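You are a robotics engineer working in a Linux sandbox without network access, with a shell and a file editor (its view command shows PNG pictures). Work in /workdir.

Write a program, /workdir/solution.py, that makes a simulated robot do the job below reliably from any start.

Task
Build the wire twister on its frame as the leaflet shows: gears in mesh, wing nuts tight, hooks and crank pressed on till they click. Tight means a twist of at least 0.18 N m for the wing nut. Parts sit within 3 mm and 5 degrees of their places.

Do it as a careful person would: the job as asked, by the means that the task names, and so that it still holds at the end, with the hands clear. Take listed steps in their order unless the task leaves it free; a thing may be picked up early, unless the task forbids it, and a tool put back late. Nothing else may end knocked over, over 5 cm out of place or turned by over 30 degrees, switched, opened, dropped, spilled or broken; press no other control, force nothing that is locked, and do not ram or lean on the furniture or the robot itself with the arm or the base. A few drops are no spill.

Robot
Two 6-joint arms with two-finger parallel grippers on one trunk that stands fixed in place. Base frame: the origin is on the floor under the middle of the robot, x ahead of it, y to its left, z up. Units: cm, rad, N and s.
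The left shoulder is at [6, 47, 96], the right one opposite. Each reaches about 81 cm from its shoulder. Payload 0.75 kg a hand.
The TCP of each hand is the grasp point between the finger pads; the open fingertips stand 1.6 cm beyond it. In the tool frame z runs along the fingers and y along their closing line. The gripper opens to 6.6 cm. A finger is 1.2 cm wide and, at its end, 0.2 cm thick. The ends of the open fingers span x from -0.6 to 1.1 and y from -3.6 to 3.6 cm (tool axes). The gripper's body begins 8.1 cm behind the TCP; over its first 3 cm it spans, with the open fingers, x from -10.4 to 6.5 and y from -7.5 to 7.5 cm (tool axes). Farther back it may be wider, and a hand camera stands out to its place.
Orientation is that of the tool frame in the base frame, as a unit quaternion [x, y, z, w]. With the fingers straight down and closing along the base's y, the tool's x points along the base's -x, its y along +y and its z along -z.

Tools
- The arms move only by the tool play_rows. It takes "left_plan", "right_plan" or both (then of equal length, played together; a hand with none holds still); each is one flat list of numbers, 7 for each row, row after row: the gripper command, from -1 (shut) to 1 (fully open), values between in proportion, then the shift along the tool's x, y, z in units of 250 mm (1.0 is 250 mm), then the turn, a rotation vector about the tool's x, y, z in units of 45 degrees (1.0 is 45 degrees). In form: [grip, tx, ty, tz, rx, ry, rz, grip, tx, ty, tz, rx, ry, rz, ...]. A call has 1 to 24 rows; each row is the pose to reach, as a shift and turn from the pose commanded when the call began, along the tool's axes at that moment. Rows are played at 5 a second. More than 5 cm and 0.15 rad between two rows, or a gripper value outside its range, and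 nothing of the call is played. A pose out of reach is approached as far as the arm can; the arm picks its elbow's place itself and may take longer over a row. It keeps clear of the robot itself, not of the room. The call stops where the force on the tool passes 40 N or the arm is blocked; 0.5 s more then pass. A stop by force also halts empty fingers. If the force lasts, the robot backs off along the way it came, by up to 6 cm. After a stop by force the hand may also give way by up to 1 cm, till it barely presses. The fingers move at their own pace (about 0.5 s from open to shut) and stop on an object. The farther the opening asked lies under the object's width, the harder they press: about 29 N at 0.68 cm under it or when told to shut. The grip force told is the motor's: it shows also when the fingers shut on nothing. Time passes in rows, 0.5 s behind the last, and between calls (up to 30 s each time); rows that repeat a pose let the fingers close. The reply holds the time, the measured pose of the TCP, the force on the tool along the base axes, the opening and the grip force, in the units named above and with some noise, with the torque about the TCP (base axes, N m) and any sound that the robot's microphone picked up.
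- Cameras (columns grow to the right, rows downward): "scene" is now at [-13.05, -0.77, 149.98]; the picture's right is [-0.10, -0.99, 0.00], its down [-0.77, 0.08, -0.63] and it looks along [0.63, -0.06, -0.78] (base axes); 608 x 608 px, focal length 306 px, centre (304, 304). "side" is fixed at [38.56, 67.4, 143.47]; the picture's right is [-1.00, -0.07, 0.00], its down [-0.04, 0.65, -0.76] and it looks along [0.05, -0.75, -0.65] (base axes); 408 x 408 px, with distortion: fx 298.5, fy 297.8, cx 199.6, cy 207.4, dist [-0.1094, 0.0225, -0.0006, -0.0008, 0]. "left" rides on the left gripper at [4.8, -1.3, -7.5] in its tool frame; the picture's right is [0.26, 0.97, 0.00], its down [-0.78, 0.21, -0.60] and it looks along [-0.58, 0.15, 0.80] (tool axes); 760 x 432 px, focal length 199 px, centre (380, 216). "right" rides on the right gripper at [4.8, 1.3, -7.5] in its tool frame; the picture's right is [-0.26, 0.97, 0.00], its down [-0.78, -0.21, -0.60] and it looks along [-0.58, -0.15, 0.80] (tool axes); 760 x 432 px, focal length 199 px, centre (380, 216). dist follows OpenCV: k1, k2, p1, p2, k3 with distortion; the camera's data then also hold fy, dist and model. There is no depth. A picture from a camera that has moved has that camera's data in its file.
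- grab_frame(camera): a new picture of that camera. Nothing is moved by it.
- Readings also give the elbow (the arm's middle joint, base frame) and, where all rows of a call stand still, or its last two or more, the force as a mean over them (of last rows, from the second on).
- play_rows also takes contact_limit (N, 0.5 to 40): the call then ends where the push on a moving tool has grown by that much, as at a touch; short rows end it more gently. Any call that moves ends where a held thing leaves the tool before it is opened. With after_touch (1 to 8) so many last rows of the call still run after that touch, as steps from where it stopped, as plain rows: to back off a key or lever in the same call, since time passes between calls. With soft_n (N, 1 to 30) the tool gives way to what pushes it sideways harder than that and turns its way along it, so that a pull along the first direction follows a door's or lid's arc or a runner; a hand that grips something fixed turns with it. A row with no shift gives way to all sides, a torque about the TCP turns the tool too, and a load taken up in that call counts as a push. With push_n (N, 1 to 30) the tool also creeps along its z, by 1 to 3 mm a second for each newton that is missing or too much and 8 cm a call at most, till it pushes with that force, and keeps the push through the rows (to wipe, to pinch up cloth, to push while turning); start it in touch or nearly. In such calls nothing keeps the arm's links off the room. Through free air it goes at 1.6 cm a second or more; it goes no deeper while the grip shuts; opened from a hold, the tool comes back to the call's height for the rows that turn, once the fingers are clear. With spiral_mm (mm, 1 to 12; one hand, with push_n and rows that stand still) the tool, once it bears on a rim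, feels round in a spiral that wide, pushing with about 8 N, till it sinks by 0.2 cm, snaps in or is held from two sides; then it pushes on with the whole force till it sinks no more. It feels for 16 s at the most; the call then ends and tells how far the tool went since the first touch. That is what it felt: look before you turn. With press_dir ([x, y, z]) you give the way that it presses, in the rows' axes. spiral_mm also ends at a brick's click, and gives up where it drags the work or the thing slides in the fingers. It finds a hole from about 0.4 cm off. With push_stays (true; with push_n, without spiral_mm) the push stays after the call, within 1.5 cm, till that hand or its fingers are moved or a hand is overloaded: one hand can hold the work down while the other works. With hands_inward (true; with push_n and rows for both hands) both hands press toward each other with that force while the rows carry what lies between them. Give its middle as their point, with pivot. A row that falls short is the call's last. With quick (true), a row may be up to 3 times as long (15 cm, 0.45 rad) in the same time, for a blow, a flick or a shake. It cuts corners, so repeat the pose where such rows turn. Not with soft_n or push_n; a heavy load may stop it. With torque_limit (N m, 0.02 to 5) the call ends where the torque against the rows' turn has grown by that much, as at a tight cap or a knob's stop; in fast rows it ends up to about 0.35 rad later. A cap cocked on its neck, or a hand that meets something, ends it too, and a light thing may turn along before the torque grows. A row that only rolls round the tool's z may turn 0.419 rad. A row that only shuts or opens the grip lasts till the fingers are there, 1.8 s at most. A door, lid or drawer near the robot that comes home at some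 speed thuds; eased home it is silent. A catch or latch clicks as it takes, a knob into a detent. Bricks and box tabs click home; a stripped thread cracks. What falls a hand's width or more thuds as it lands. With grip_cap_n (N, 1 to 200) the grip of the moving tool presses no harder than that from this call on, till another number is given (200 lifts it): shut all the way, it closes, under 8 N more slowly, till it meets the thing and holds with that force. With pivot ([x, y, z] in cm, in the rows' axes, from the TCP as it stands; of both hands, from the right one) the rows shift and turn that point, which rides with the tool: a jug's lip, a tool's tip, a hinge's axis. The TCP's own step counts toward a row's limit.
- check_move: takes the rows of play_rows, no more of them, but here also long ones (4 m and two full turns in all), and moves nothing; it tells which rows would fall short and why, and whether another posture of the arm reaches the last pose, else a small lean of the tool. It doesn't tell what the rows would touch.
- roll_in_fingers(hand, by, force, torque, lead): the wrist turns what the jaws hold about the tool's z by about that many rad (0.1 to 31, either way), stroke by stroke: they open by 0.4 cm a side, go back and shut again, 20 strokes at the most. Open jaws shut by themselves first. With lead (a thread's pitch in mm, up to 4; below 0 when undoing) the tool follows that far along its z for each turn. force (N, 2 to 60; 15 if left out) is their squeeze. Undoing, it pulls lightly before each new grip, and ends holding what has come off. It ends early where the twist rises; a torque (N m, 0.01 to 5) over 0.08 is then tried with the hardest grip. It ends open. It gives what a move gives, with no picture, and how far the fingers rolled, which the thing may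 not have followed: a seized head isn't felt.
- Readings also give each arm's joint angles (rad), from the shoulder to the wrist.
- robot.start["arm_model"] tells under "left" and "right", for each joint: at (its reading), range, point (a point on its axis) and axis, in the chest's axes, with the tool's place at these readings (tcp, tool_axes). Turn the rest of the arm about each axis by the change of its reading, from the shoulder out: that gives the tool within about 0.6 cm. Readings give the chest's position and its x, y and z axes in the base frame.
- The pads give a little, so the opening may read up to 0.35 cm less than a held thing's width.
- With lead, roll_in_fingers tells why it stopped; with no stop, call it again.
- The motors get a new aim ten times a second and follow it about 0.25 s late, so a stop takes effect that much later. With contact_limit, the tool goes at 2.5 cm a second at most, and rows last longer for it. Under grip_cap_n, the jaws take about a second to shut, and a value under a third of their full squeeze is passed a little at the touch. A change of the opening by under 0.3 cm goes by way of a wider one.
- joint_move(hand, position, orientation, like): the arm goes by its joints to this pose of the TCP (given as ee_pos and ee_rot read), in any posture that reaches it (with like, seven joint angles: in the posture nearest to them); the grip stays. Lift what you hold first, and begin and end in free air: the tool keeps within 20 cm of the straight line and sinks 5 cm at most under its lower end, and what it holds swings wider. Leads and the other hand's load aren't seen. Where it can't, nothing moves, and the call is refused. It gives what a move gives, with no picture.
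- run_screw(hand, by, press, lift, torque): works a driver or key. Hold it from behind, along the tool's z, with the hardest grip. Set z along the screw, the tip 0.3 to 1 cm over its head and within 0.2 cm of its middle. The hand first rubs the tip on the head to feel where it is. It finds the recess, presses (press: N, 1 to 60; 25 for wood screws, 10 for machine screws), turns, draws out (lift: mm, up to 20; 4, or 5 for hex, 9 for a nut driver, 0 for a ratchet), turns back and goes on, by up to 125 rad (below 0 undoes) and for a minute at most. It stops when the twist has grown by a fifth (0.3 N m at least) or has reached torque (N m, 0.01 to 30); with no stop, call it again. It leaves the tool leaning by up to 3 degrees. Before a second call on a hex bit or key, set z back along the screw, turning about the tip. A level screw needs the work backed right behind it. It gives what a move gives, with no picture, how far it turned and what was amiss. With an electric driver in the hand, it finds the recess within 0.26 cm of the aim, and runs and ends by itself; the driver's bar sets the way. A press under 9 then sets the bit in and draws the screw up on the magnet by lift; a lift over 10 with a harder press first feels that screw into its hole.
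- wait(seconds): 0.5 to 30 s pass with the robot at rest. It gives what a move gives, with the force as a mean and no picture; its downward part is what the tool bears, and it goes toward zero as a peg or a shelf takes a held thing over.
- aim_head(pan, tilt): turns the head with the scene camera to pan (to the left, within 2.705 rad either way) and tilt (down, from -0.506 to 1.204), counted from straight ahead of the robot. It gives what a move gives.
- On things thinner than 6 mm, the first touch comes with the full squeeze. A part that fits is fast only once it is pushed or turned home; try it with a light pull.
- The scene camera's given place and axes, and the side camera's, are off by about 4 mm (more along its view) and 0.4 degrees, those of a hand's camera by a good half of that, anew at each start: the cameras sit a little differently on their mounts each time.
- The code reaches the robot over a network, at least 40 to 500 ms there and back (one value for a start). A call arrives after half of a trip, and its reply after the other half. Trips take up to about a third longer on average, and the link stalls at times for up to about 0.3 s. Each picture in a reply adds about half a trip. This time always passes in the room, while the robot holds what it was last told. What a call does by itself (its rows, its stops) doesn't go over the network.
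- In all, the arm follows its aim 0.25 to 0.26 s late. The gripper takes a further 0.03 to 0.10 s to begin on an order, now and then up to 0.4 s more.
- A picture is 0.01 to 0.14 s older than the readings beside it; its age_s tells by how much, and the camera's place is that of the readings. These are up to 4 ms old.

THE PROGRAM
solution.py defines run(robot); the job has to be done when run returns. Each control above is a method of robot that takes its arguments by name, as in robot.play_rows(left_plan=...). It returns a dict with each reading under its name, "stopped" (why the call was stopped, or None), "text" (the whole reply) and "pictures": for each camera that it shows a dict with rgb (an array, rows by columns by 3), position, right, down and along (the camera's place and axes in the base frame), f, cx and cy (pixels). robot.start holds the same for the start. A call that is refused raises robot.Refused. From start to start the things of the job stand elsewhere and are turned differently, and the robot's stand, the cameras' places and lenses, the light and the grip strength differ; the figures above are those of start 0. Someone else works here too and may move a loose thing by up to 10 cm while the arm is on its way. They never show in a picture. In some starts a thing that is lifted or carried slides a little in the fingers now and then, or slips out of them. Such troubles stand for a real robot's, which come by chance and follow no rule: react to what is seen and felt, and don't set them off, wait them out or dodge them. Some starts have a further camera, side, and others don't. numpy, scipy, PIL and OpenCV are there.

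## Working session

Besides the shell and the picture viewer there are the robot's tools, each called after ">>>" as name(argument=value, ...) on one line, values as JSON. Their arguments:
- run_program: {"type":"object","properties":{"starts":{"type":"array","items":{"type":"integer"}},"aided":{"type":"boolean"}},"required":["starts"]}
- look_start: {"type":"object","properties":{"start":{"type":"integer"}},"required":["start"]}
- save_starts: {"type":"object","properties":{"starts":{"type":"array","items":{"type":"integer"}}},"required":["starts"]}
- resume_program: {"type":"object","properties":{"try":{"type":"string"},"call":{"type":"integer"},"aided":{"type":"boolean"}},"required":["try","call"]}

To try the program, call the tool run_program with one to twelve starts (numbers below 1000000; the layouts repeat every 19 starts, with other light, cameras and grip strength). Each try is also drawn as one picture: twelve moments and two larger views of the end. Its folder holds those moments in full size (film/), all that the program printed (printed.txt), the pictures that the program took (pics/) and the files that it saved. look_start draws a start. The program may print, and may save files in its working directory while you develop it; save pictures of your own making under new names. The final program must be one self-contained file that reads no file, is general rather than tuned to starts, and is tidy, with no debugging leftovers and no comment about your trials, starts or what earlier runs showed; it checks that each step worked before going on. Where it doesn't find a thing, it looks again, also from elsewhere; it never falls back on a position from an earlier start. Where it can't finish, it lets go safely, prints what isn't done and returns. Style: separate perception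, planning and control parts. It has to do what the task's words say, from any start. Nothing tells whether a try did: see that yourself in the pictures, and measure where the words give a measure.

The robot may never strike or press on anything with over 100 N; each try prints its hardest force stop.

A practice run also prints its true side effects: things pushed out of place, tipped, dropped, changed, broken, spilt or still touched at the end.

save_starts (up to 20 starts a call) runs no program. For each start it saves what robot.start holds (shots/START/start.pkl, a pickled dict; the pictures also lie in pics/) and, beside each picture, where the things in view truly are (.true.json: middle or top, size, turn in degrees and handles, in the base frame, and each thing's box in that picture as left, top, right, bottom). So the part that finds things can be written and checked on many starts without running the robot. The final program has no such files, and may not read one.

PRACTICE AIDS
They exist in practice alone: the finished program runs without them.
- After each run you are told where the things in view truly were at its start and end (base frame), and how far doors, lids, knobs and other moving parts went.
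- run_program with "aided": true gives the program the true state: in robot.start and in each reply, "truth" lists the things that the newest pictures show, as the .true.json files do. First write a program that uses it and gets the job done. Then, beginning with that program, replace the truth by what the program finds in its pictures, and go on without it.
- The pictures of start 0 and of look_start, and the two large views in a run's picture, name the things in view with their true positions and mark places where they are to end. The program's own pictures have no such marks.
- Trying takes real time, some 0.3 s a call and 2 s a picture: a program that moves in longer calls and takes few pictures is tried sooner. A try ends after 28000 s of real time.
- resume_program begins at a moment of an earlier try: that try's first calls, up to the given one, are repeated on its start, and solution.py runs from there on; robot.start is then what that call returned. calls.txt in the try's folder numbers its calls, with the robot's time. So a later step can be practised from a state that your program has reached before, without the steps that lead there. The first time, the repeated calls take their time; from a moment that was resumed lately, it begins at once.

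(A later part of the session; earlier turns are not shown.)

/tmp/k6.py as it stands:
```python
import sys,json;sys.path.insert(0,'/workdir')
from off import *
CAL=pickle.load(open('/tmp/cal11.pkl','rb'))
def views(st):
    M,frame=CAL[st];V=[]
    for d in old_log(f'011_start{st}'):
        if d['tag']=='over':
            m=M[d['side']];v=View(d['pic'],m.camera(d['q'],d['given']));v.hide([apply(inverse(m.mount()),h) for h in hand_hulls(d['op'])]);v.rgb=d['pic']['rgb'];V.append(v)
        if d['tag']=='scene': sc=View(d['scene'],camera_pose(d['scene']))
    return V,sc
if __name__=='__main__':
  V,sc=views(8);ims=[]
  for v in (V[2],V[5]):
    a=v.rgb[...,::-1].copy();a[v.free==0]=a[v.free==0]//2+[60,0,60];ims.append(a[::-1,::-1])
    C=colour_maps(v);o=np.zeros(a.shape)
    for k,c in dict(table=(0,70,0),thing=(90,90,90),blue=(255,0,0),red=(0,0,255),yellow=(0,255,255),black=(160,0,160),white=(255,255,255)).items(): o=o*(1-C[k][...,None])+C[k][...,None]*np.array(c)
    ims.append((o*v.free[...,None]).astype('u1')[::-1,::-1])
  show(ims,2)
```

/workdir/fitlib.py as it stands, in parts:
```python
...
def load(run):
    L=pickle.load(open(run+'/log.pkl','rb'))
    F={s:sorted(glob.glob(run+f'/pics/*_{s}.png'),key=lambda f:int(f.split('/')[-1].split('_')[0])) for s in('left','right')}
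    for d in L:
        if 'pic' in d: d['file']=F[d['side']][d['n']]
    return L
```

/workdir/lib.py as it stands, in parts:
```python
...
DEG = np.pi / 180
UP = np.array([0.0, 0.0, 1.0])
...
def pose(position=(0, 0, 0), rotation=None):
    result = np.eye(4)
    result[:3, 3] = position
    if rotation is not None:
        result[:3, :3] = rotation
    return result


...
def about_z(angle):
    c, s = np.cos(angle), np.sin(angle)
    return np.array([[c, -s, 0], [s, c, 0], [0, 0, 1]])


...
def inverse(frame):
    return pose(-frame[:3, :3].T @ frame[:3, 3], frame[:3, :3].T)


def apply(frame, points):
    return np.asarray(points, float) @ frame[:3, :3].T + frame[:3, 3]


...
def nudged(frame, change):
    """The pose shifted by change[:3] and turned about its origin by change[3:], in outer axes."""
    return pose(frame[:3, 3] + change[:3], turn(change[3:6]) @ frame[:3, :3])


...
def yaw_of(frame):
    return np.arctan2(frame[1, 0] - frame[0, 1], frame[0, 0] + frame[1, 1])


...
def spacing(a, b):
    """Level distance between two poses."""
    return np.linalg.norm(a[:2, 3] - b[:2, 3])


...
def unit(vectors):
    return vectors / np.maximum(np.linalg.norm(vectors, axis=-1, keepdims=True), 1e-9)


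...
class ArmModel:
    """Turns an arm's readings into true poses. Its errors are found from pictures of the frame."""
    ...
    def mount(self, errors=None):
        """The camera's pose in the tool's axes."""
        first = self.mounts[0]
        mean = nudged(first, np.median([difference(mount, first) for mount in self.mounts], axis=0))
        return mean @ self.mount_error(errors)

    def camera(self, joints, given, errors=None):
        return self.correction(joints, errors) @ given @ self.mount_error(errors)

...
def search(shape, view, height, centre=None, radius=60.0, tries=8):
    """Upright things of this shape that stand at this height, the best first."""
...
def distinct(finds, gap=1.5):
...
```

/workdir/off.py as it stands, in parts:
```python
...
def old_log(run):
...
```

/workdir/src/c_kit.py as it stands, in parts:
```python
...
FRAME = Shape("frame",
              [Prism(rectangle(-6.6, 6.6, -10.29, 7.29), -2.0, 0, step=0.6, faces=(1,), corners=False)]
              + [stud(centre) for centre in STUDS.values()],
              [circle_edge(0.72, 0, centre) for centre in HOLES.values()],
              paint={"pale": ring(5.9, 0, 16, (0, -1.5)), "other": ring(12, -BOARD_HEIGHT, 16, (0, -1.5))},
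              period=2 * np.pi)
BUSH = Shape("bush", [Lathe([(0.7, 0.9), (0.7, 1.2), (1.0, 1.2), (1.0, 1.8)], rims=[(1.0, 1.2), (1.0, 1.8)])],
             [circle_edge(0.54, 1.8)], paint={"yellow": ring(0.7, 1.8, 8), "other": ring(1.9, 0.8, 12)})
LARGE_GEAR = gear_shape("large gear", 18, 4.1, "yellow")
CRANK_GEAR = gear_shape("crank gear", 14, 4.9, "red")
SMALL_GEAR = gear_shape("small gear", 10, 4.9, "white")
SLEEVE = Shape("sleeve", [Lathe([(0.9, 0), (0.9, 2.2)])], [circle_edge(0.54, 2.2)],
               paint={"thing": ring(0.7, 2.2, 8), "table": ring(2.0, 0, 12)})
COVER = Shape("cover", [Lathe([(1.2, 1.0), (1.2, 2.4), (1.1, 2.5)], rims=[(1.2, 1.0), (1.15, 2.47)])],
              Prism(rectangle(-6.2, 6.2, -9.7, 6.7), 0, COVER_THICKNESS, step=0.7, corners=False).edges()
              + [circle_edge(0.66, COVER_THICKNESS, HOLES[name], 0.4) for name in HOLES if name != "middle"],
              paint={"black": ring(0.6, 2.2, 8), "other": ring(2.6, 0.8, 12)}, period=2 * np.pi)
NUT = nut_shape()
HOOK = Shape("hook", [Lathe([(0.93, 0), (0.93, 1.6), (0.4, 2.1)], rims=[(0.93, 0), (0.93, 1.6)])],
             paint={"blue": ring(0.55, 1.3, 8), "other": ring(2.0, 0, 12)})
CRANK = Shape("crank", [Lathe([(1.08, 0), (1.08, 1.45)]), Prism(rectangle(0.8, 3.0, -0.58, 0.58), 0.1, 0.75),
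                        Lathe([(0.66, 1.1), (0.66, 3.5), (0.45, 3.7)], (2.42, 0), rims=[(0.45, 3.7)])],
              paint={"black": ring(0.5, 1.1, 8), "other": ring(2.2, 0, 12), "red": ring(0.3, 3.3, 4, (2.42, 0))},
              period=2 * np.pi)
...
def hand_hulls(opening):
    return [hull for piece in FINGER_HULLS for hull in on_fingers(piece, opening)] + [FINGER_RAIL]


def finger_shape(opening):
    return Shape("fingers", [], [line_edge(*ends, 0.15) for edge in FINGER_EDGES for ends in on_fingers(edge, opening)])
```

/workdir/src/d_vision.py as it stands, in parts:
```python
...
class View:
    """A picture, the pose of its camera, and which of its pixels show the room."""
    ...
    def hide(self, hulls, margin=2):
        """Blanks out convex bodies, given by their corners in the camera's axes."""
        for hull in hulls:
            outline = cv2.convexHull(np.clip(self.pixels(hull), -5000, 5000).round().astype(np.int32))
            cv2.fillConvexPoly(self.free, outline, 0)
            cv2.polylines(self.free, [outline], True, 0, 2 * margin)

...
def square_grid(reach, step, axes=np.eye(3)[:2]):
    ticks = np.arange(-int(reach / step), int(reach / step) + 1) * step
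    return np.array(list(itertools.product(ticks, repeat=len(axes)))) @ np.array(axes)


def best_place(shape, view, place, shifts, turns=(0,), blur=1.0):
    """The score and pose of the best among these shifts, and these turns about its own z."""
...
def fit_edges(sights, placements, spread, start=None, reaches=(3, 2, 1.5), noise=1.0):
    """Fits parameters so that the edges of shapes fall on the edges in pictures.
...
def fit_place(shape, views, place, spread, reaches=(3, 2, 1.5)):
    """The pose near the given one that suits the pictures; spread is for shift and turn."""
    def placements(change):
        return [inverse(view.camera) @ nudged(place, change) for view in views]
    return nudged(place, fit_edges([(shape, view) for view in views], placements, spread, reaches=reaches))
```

View /workdir/v/a.png

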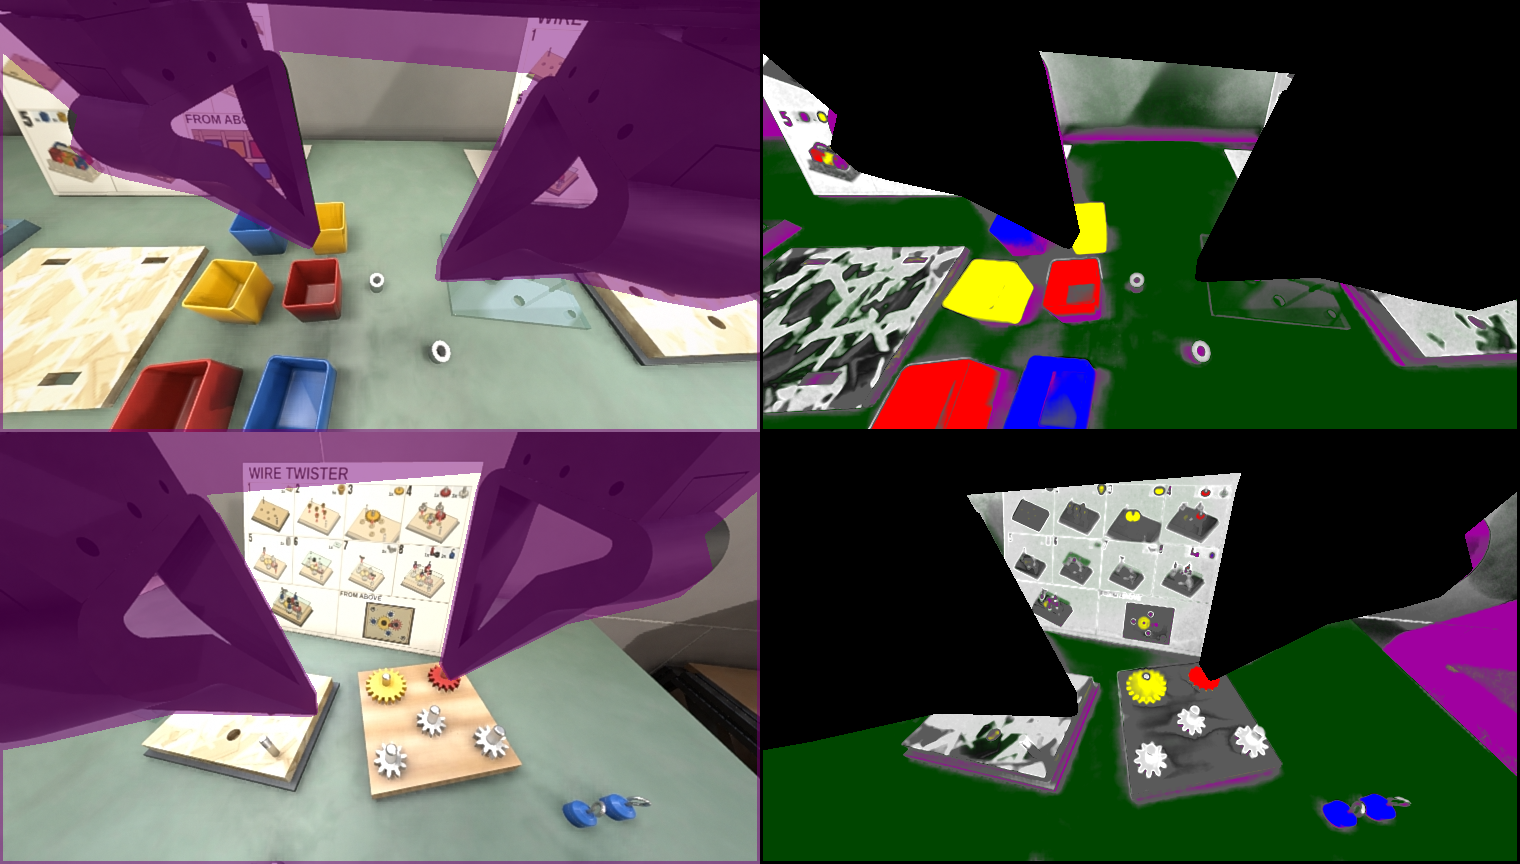

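```bash
cd /workdir; cat > /tmp/k7.py <<'E'
import sys,json;sys.path.insert(0,'/workdir');sys.path.insert(0,'/tmp')
from k6 import *
def truth(st):
    T={}
    for f in glob.glob(f'shots/{st}/pics/*.true.json'):
        J=json.load(open(f));J=J if isinstance(J,list) else J.get('things',J)
        for t in J:
            if 'middle' in t:T[t['name'],tuple(t['middle'])]=t
    return T
K=[(BUSH,5,74.6,'flanged bush'),(LARGE_GEAR,1,74.6,'large gear'),(CRANK_GEAR,1,74.6,'crank gear'),(SMALL_GEAR,3,74.6,'small gear'),(SLEEVE,2,74,'spacer sleeve'),(COVER,1,74,'gear cover'),(NUT,2,74,'wing nut'),(HOOK,3,74,'wire hook'),(CRANK,1,74,'crank')]
for st in map(int,sys.argv[1:]):
    V,sc=views(st);T=truth(st);t0=time.time();print('start',st)
    for sh,n,z,nm in K:
        F=[search(sh,v,z,radius=30,tries=n+3) for v in V];A=distinct(sum(F,[]))[:n+1]
        tp=[np.array(k[1]) for k in T if k[0]==nm]
        o=[]
        for a in A:
            sup=sum(any(spacing(a.place,f.place)<1.5 and f.score>.2 for f in ff) for ff in F)
            e=min([np.linalg.norm(p[:2]-a.place[:2,3]) for p in tp],default=99)
            o.append('%.2f(%d)'%(a.score,sup)+('e%.1f'%e if e<2.5 else '@%d,%d'%tuple(a.place[:2,3])))
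        print('  ',sh.name,' '.join(o))
    f=search(FRAME,sc,76.4,radius=200,tries=4);print('  frame',[(round(a.score,2),a.place[:2,3],round(yaw_of(a.place)/DEG,1)) for a in f[:2]],round(time.time()-t0))
E
python3 /tmp/k7.py 0 3 4 >/tmp/o1 & python3 /tmp/k7.py 8 11 13 > /tmp/o2; wait; cat /tmp/o1 /tmp/o2
```

```text
start 0
   bush 0.82(2)@36,15 0.78(2)@36,10 0.78(2)@35,20 0.77(1)@35,25 0.72(1)@36,5 0.23(1)@64,-24
   large gear 0.37(1)@66,-22 0.09(0)@38,10
   crank gear 0.38(1)@67,-31 0.08(0)@55,38
   small gear 0.58(4)@57,-33 0.55(4)@56,-22 0.50(2)@60,-27 0.12(0)@74,22
   sleeve 0.76(1)@46,29 0.65(1)@54,-44 0.56(3)@50,-30
   cover 0.55(1)@62,17 0.17(0)@50,-31
   wing nut 0.52(1)@45,-18 0.45(1)@41,-22 0.39(2)@51,-32
   hook 0.80(4)@54,-44 0.80(4)@47,-40 0.72(2)@66,-44 0.23(1)@46,42
   crank 0.39(3)@49,-30 0.30(1)@54,40
  frame [(np.float64(0.25), array([55.83, -2.41]), np.float64(-0.1)), (np.float64(0.23), array([55.11, -5.29]), np.float64(-167.9))] 33
start 3
   bush 0.79(2)@36,17 0.70(2)@35,12 0.67(2)@34,7 0.27(1)@59,-24 0.26(1)@73,-13 0.25(1)@37,22
   large gear 0.52(1)@62,-23 0.05(0)@64,40
   crank gear 0.40(4)@61,-31 0.09(0)@53,38
   small gear 0.65(4)@52,-33 0.60(4)@55,-27 0.55(2)@52,-21 0.11(0)@45,21
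   sleeve 0.71(1)@46,22 0.67(1)@36,-38 0.61(1)@37,-28
   cover 0.40(2)@59,19 0.16(0)@37,-28
   wing nut 0.35(1)@42,-41 0.32(3)@46,22 0.30(1)@40,-18
   hook 0.80(1)@36,-38 0.77(3)@57,-44 0.73(2)@42,-40 0.31(2)@48,39
   crank 0.61(2)@37,-29 0.28(1)@54,41
  frame [(np.float64(0.66), array([56.2 , -3.48]), np.float64(-0.2)), (np.float64(0.19), array([ 55.01, -25.49]), np.float64(0.7))] 23
start 4
   bush 0.75(2)@40,13 0.72(2)@39,8 0.65(1)@37,3 0.61(1)@41,18 0.56(1)@43,23 0.23(1)@62,-21
   large gear 0.42(1)@64,-23 0.13(0)@39,5
   crank gear 0.37(3)@63,-31 0.10(0)@53,38
   small gear 0.57(4)@53,-31 0.57(2)@55,-20 0.51(3)@58,-26 0.12(0)@67,28
   sleeve 0.87(3)@49,29 0.53(1)@33,-33 0.50(1)@42,-33
   cover 0.39(3)@59,18 0.13(0)@33,-31
   wing nut 0.51(1)@48,-21 0.49(1)@43,-17 0.31(2)@54,-43
   hook 0.76(4)@53,-42 0.72(2)@42,-33 0.60(2)@70,-41 0.24(1)@49,39
   crank 0.59(1)@33,-31 0.25(2)@55,41
  frame [(np.float64(0.66), array([55.71, -3.24]), np.float64(0.5)), (np.float64(0.18), array([ 60.15, -26.06]), np.float64(-6.3))] 21
start 8
   bush 0.80(3)@33,2 0.77(1)@37,11 0.74(1)@35,7 0.64(1)@39,16 0.34(3)@61,-22 0.25(1)@41,20
   large gear 0.43(2)@63,-22 0.08(0)@65,39
   crank gear 0.47(1)@66,-30 0.08(0)@54,37
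   small gear 0.58(4)@58,-35 0.58(3)@59,-28 0.51(2)@54,-24 0.10(0)@51,3
   sleeve 0.73(2)@51,26 0.58(1)@42,-34 0.55(1)@53,-42
   cover 0.54(2)@60,16 0.15(0)@47,41
   wing nut 0.55(2)@43,-28 0.32(2)@48,-44 0.31(2)@55,-47
   hook 0.78(4)@53,-42 0.75(3)@48,-44 0.71(3)@54,-46 0.23(1)@49,39
   crank 0.57(1)@43,-32 0.25(1)@56,40
  frame [(np.float64(0.23), array([56.75, -6.61]), np.float64(179.1)), (np.float64(0.19), array([56.83, -3.57]), np.float64(-0.7))] 33
start 11
   bush 0.75(1)@34,14 0.73(2)@40,-4 0.73(1)@36,9 0.69(2)@39,0 0.65(1)@37,5 0.28(1)@70,-26
   large gear 0.29(1)@69,-24 0.09(0)@39,5
   crank gear 0.19(0)@68,-33 0.09(0)@53,38
   small gear 0.55(4)@58,-33 0.51(3)@59,-21 0.49(2)@62,-28 0.08(0)@55,-11
   sleeve 0.70(1)@46,24 0.61(2)@48,-35 0.61(2)@33,-25
   cover 0.37(2)@55,17 0.15(0)@44,39
   wing nut 0.52(1)@43,-16 0.43(1)@43,-5 0.35(2)@34,-24
   hook 0.72(4)@48,-35 0.71(3)@55,-45 0.69(3)@59,-43 0.26(1)@52,40
   crank 0.64(2)@35,-23 0.29(2)@54,40
  frame [(np.float64(0.68), array([56.73, -3.52]), np.float64(0.2)), (np.float64(0.26), array([56.7 , -5.85]), np.float64(-180.0))] 22
start 13
   bush 0.79(2)@33,9 0.78(2)@33,14 0.77(3)@32,4 0.77(2)@34,19 0.52(2)@34,24 0.20(0)@66,-26
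   large gear 0.38(1)@68,-24 0.06(0)@64,39
   crank gear 0.38(2)@67,-33 0.10(0)@54,37
   small gear 0.57(4)@58,-34 0.55(2)@58,-23 0.50(2)@61,-29 0.12(0)@60,1
   sleeve 0.59(1)@36,-22 0.54(1)@43,-37 0.51(1)@49,-23
   cover 0.40(2)@59,18 0.15(0)@45,39
   wing nut 0.50(2)@49,-23 0.44(1)@35,-24 0.35(2)@49,-40
   hook 0.83(4)@49,-40 0.79(4)@49,-45 0.77(2)@43,-37 0.27(1)@49,39
   crank 0.24(1)@55,41 0.22(1)@36,-22
  frame [(np.float64(0.59), array([56.02, -4.28]), np.float64(-0.3)), (np.float64(0.16), array([55.38, -6.51]), np.float64(-167.6))] 22
```

```bash
cd /workdir
cat > /tmp/k8.py <<'E'
import sys;sys.path.insert(0,'/workdir');sys.path.insert(0,'/tmp')
from off import *
import copy
M0,frame0=pickle.load(open('/tmp/cal11.pkl','rb'))[0]
L=[d for d in old_log('011_start0') if 'pic' in d];X={(int(r),i):d for r in('009','010') for i,d in enumerate(old_log(r+'_start0'))}
def mk(d,M):
    m=M[d['side']];v=View(d['pic'],m.camera(d['q'],d['given']));v.hide([apply(inverse(m.mount()),h) for h in hand_hulls(d['op'])]);return v
for name,use,fing,spr in(('cal',('cal',),0,None),('cal+fing',('cal',),1,None),('all+fing',('cal','over'),1,None),('all+fing+wide',('cal','over'),1,3)):
    M=copy.deepcopy(M0);E=[d for d in L if d['tag'] in use];S=[(FRAME,mk(d,M)) for d in E];F=[d for d in L if d['tag']=='cal'][::2] if fing else []
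    S+=[(finger_shape(d['op']),View(d['pic'],np.eye(4))) for d in F]
    def pls(x):
        fr=nudged(frame0,np.r_[x[36:39],0,0,x[39]]);P=dict(left=x[:18],right=x[18:36])
        return [inverse(M[e['side']].camera(e['q'],e['given'],P[e['side']]))@fr for e in E]+[inverse(M[e['side']].mount(P[e['side']])) for e in F]
    sp=ArmModel.SPREAD.copy()
    if spr: sp[[1,2,6,7,8]]*=spr
    x=fit_edges(S,pls,np.r_[sp,sp,1,1,1,.05],np.r_[M['left'].errors,M['right'].errors,0,0,0,0],(5,4,3,2,2,1.5),2.)
    M['left'].errors=x[:18];M['right'].errors=x[18:36];fr=nudged(frame0,np.r_[x[36:39],0,0,x[39]]);print(name,fr[:3,3],round(yaw_of(fr)/DEG,2))
    for s in M:print('  ',s,M[s].errors[:6]/DEG,M[s].errors[6:9]*1e3,M[s].errors[9:12],M[s].errors[12:15]/DEG,M[s].errors[15:])
    o=[]
    for sh,keys,p,yaw in((HOOK,[(10,i) for i in range(4)],[47.6,-40.6,74],0),(NUT,[(9,i) for i in (26,27,28)],[42.2,-22.3,74],-79),(SLEEVE,[(10,20),(10,21)],[51.8,22.5,74],0),(BUSH,[(9,i) for i in (41,42,43)],[37.1,5.5,74.6],0),(SMALL_GEAR,[(10,8),(10,9)],[57.2,-22.3,74.6],23)):
        V=[mk(X[k],M) for k in keys];pl=pose(p,about_z(yaw*DEG));PL=[best_place(sh,v,pl,square_grid(.9,.06),blur=.8)[1] for v in V]
        A=[np.eye(3)-np.outer(*2*[unit(q[:3,3]+UP-v.camera[:3,3])]) for v,q in zip(V,PL)]
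        pl[:3,3]=np.linalg.solve(sum(A),sum(a@q[:3,3] for a,q in zip(A,PL)));pl=fit_place(sh,V,pl,[.5,.5,.5,.003,.003,.1]);o.append(pl[:3,3]-p-[0,0,fr[2,3]-76.4])
    print('  ',*o)
E
python3 /tmp/k8.py
```

```text
cal [56.22 -3.5  76.36] 0.13
   left [-0.64  0.24  0.14  2.45  1.   -1.25] [-0.54 -4.92  2.94] [-0.22  0.01  0.38] [ 0.12 -0.02 -0.01] [-0.01 -0.12  0.01]
   right [ 0.51  0.33 -0.1  -1.89  0.84 -0.85] [2.58 0.56 6.95] [-0.01  0.04 -0.56] [ 0.08 -0.09 -0.08] [ 0.01  0.12 -0.01]
   [-0.2  -0.04 -0.3 ] [-0.28  0.06 -0.34] [-0.31  0.07 -0.2 ] [-0.31 -0.06 -0.2 ] [-0.29  0.02 -0.24]
cal+fing [56.13 -3.49 76.34] 0.18
   left [-0.65  0.4   0.17  2.42  1.28 -1.21] [ -2.86 -11.94 -10.03] [-0.19 -0.01  0.27] [-0.05 -0.03 -0.11] [-0.   -0.19  0.  ]
   right [ 0.54  0.44 -0.03 -1.89  1.   -0.9 ] [-0.11 -4.67 -1.81] [-0.06 -0.01 -0.64] [-0.07 -0.03  0.  ] [ 0.01  0.19 -0.  ]
   [-0.35  0.02 -0.27] [-0.44  0.04 -0.22] [-0.46  0.08 -0.11] [-0.42  0.03  0.02] [-0.4   0.05 -0.23]
all+fing [56.09 -3.48 76.4 ] 0.03
   left [-0.71  0.42  0.21  2.48  1.26 -1.16] [ -5.45 -11.3   -8.83] [-0.19 -0.01  0.27] [-0.05 -0.03 -0.11] [-0.   -0.15  0.01]
   right [ 0.58  0.54  0.03 -1.84  1.01 -0.78] [-5.46 -7.44  4.1 ] [-0.05 -0.01 -0.64] [-0.07 -0.08 -0.  ] [ 0.01  0.15 -0.01]
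   [-0.37 -0.   -0.36] [-0.45  0.03 -0.32] [-0.48  0.09 -0.16] [-0.43  0.04 -0.08] [-0.4   0.07 -0.26]
all+fing+wide [56.13 -3.46 76.21] 0.08
   left [-0.66  0.77  0.61  2.48  1.12 -1.16] [-10.27 -34.95  13.89] [-0.18 -0.01  0.27] [-0.12 -0.06 -0.12] [-0.   -0.17 -0.01]
   right [ 0.56  1.21 -0.19 -1.85  1.   -0.79] [-17.21  -8.54   9.6 ] [-0.06 -0.01 -0.65] [-0.11 -0.04  0.  ] [0.   0.17 0.01]
   [-0.33  0.01 -0.39] [-0.4   0.07 -0.38] [-0.55  0.13 -0.08] [-0.38  0.04 -0.32] [-0.35  0.09 -0.29]
```

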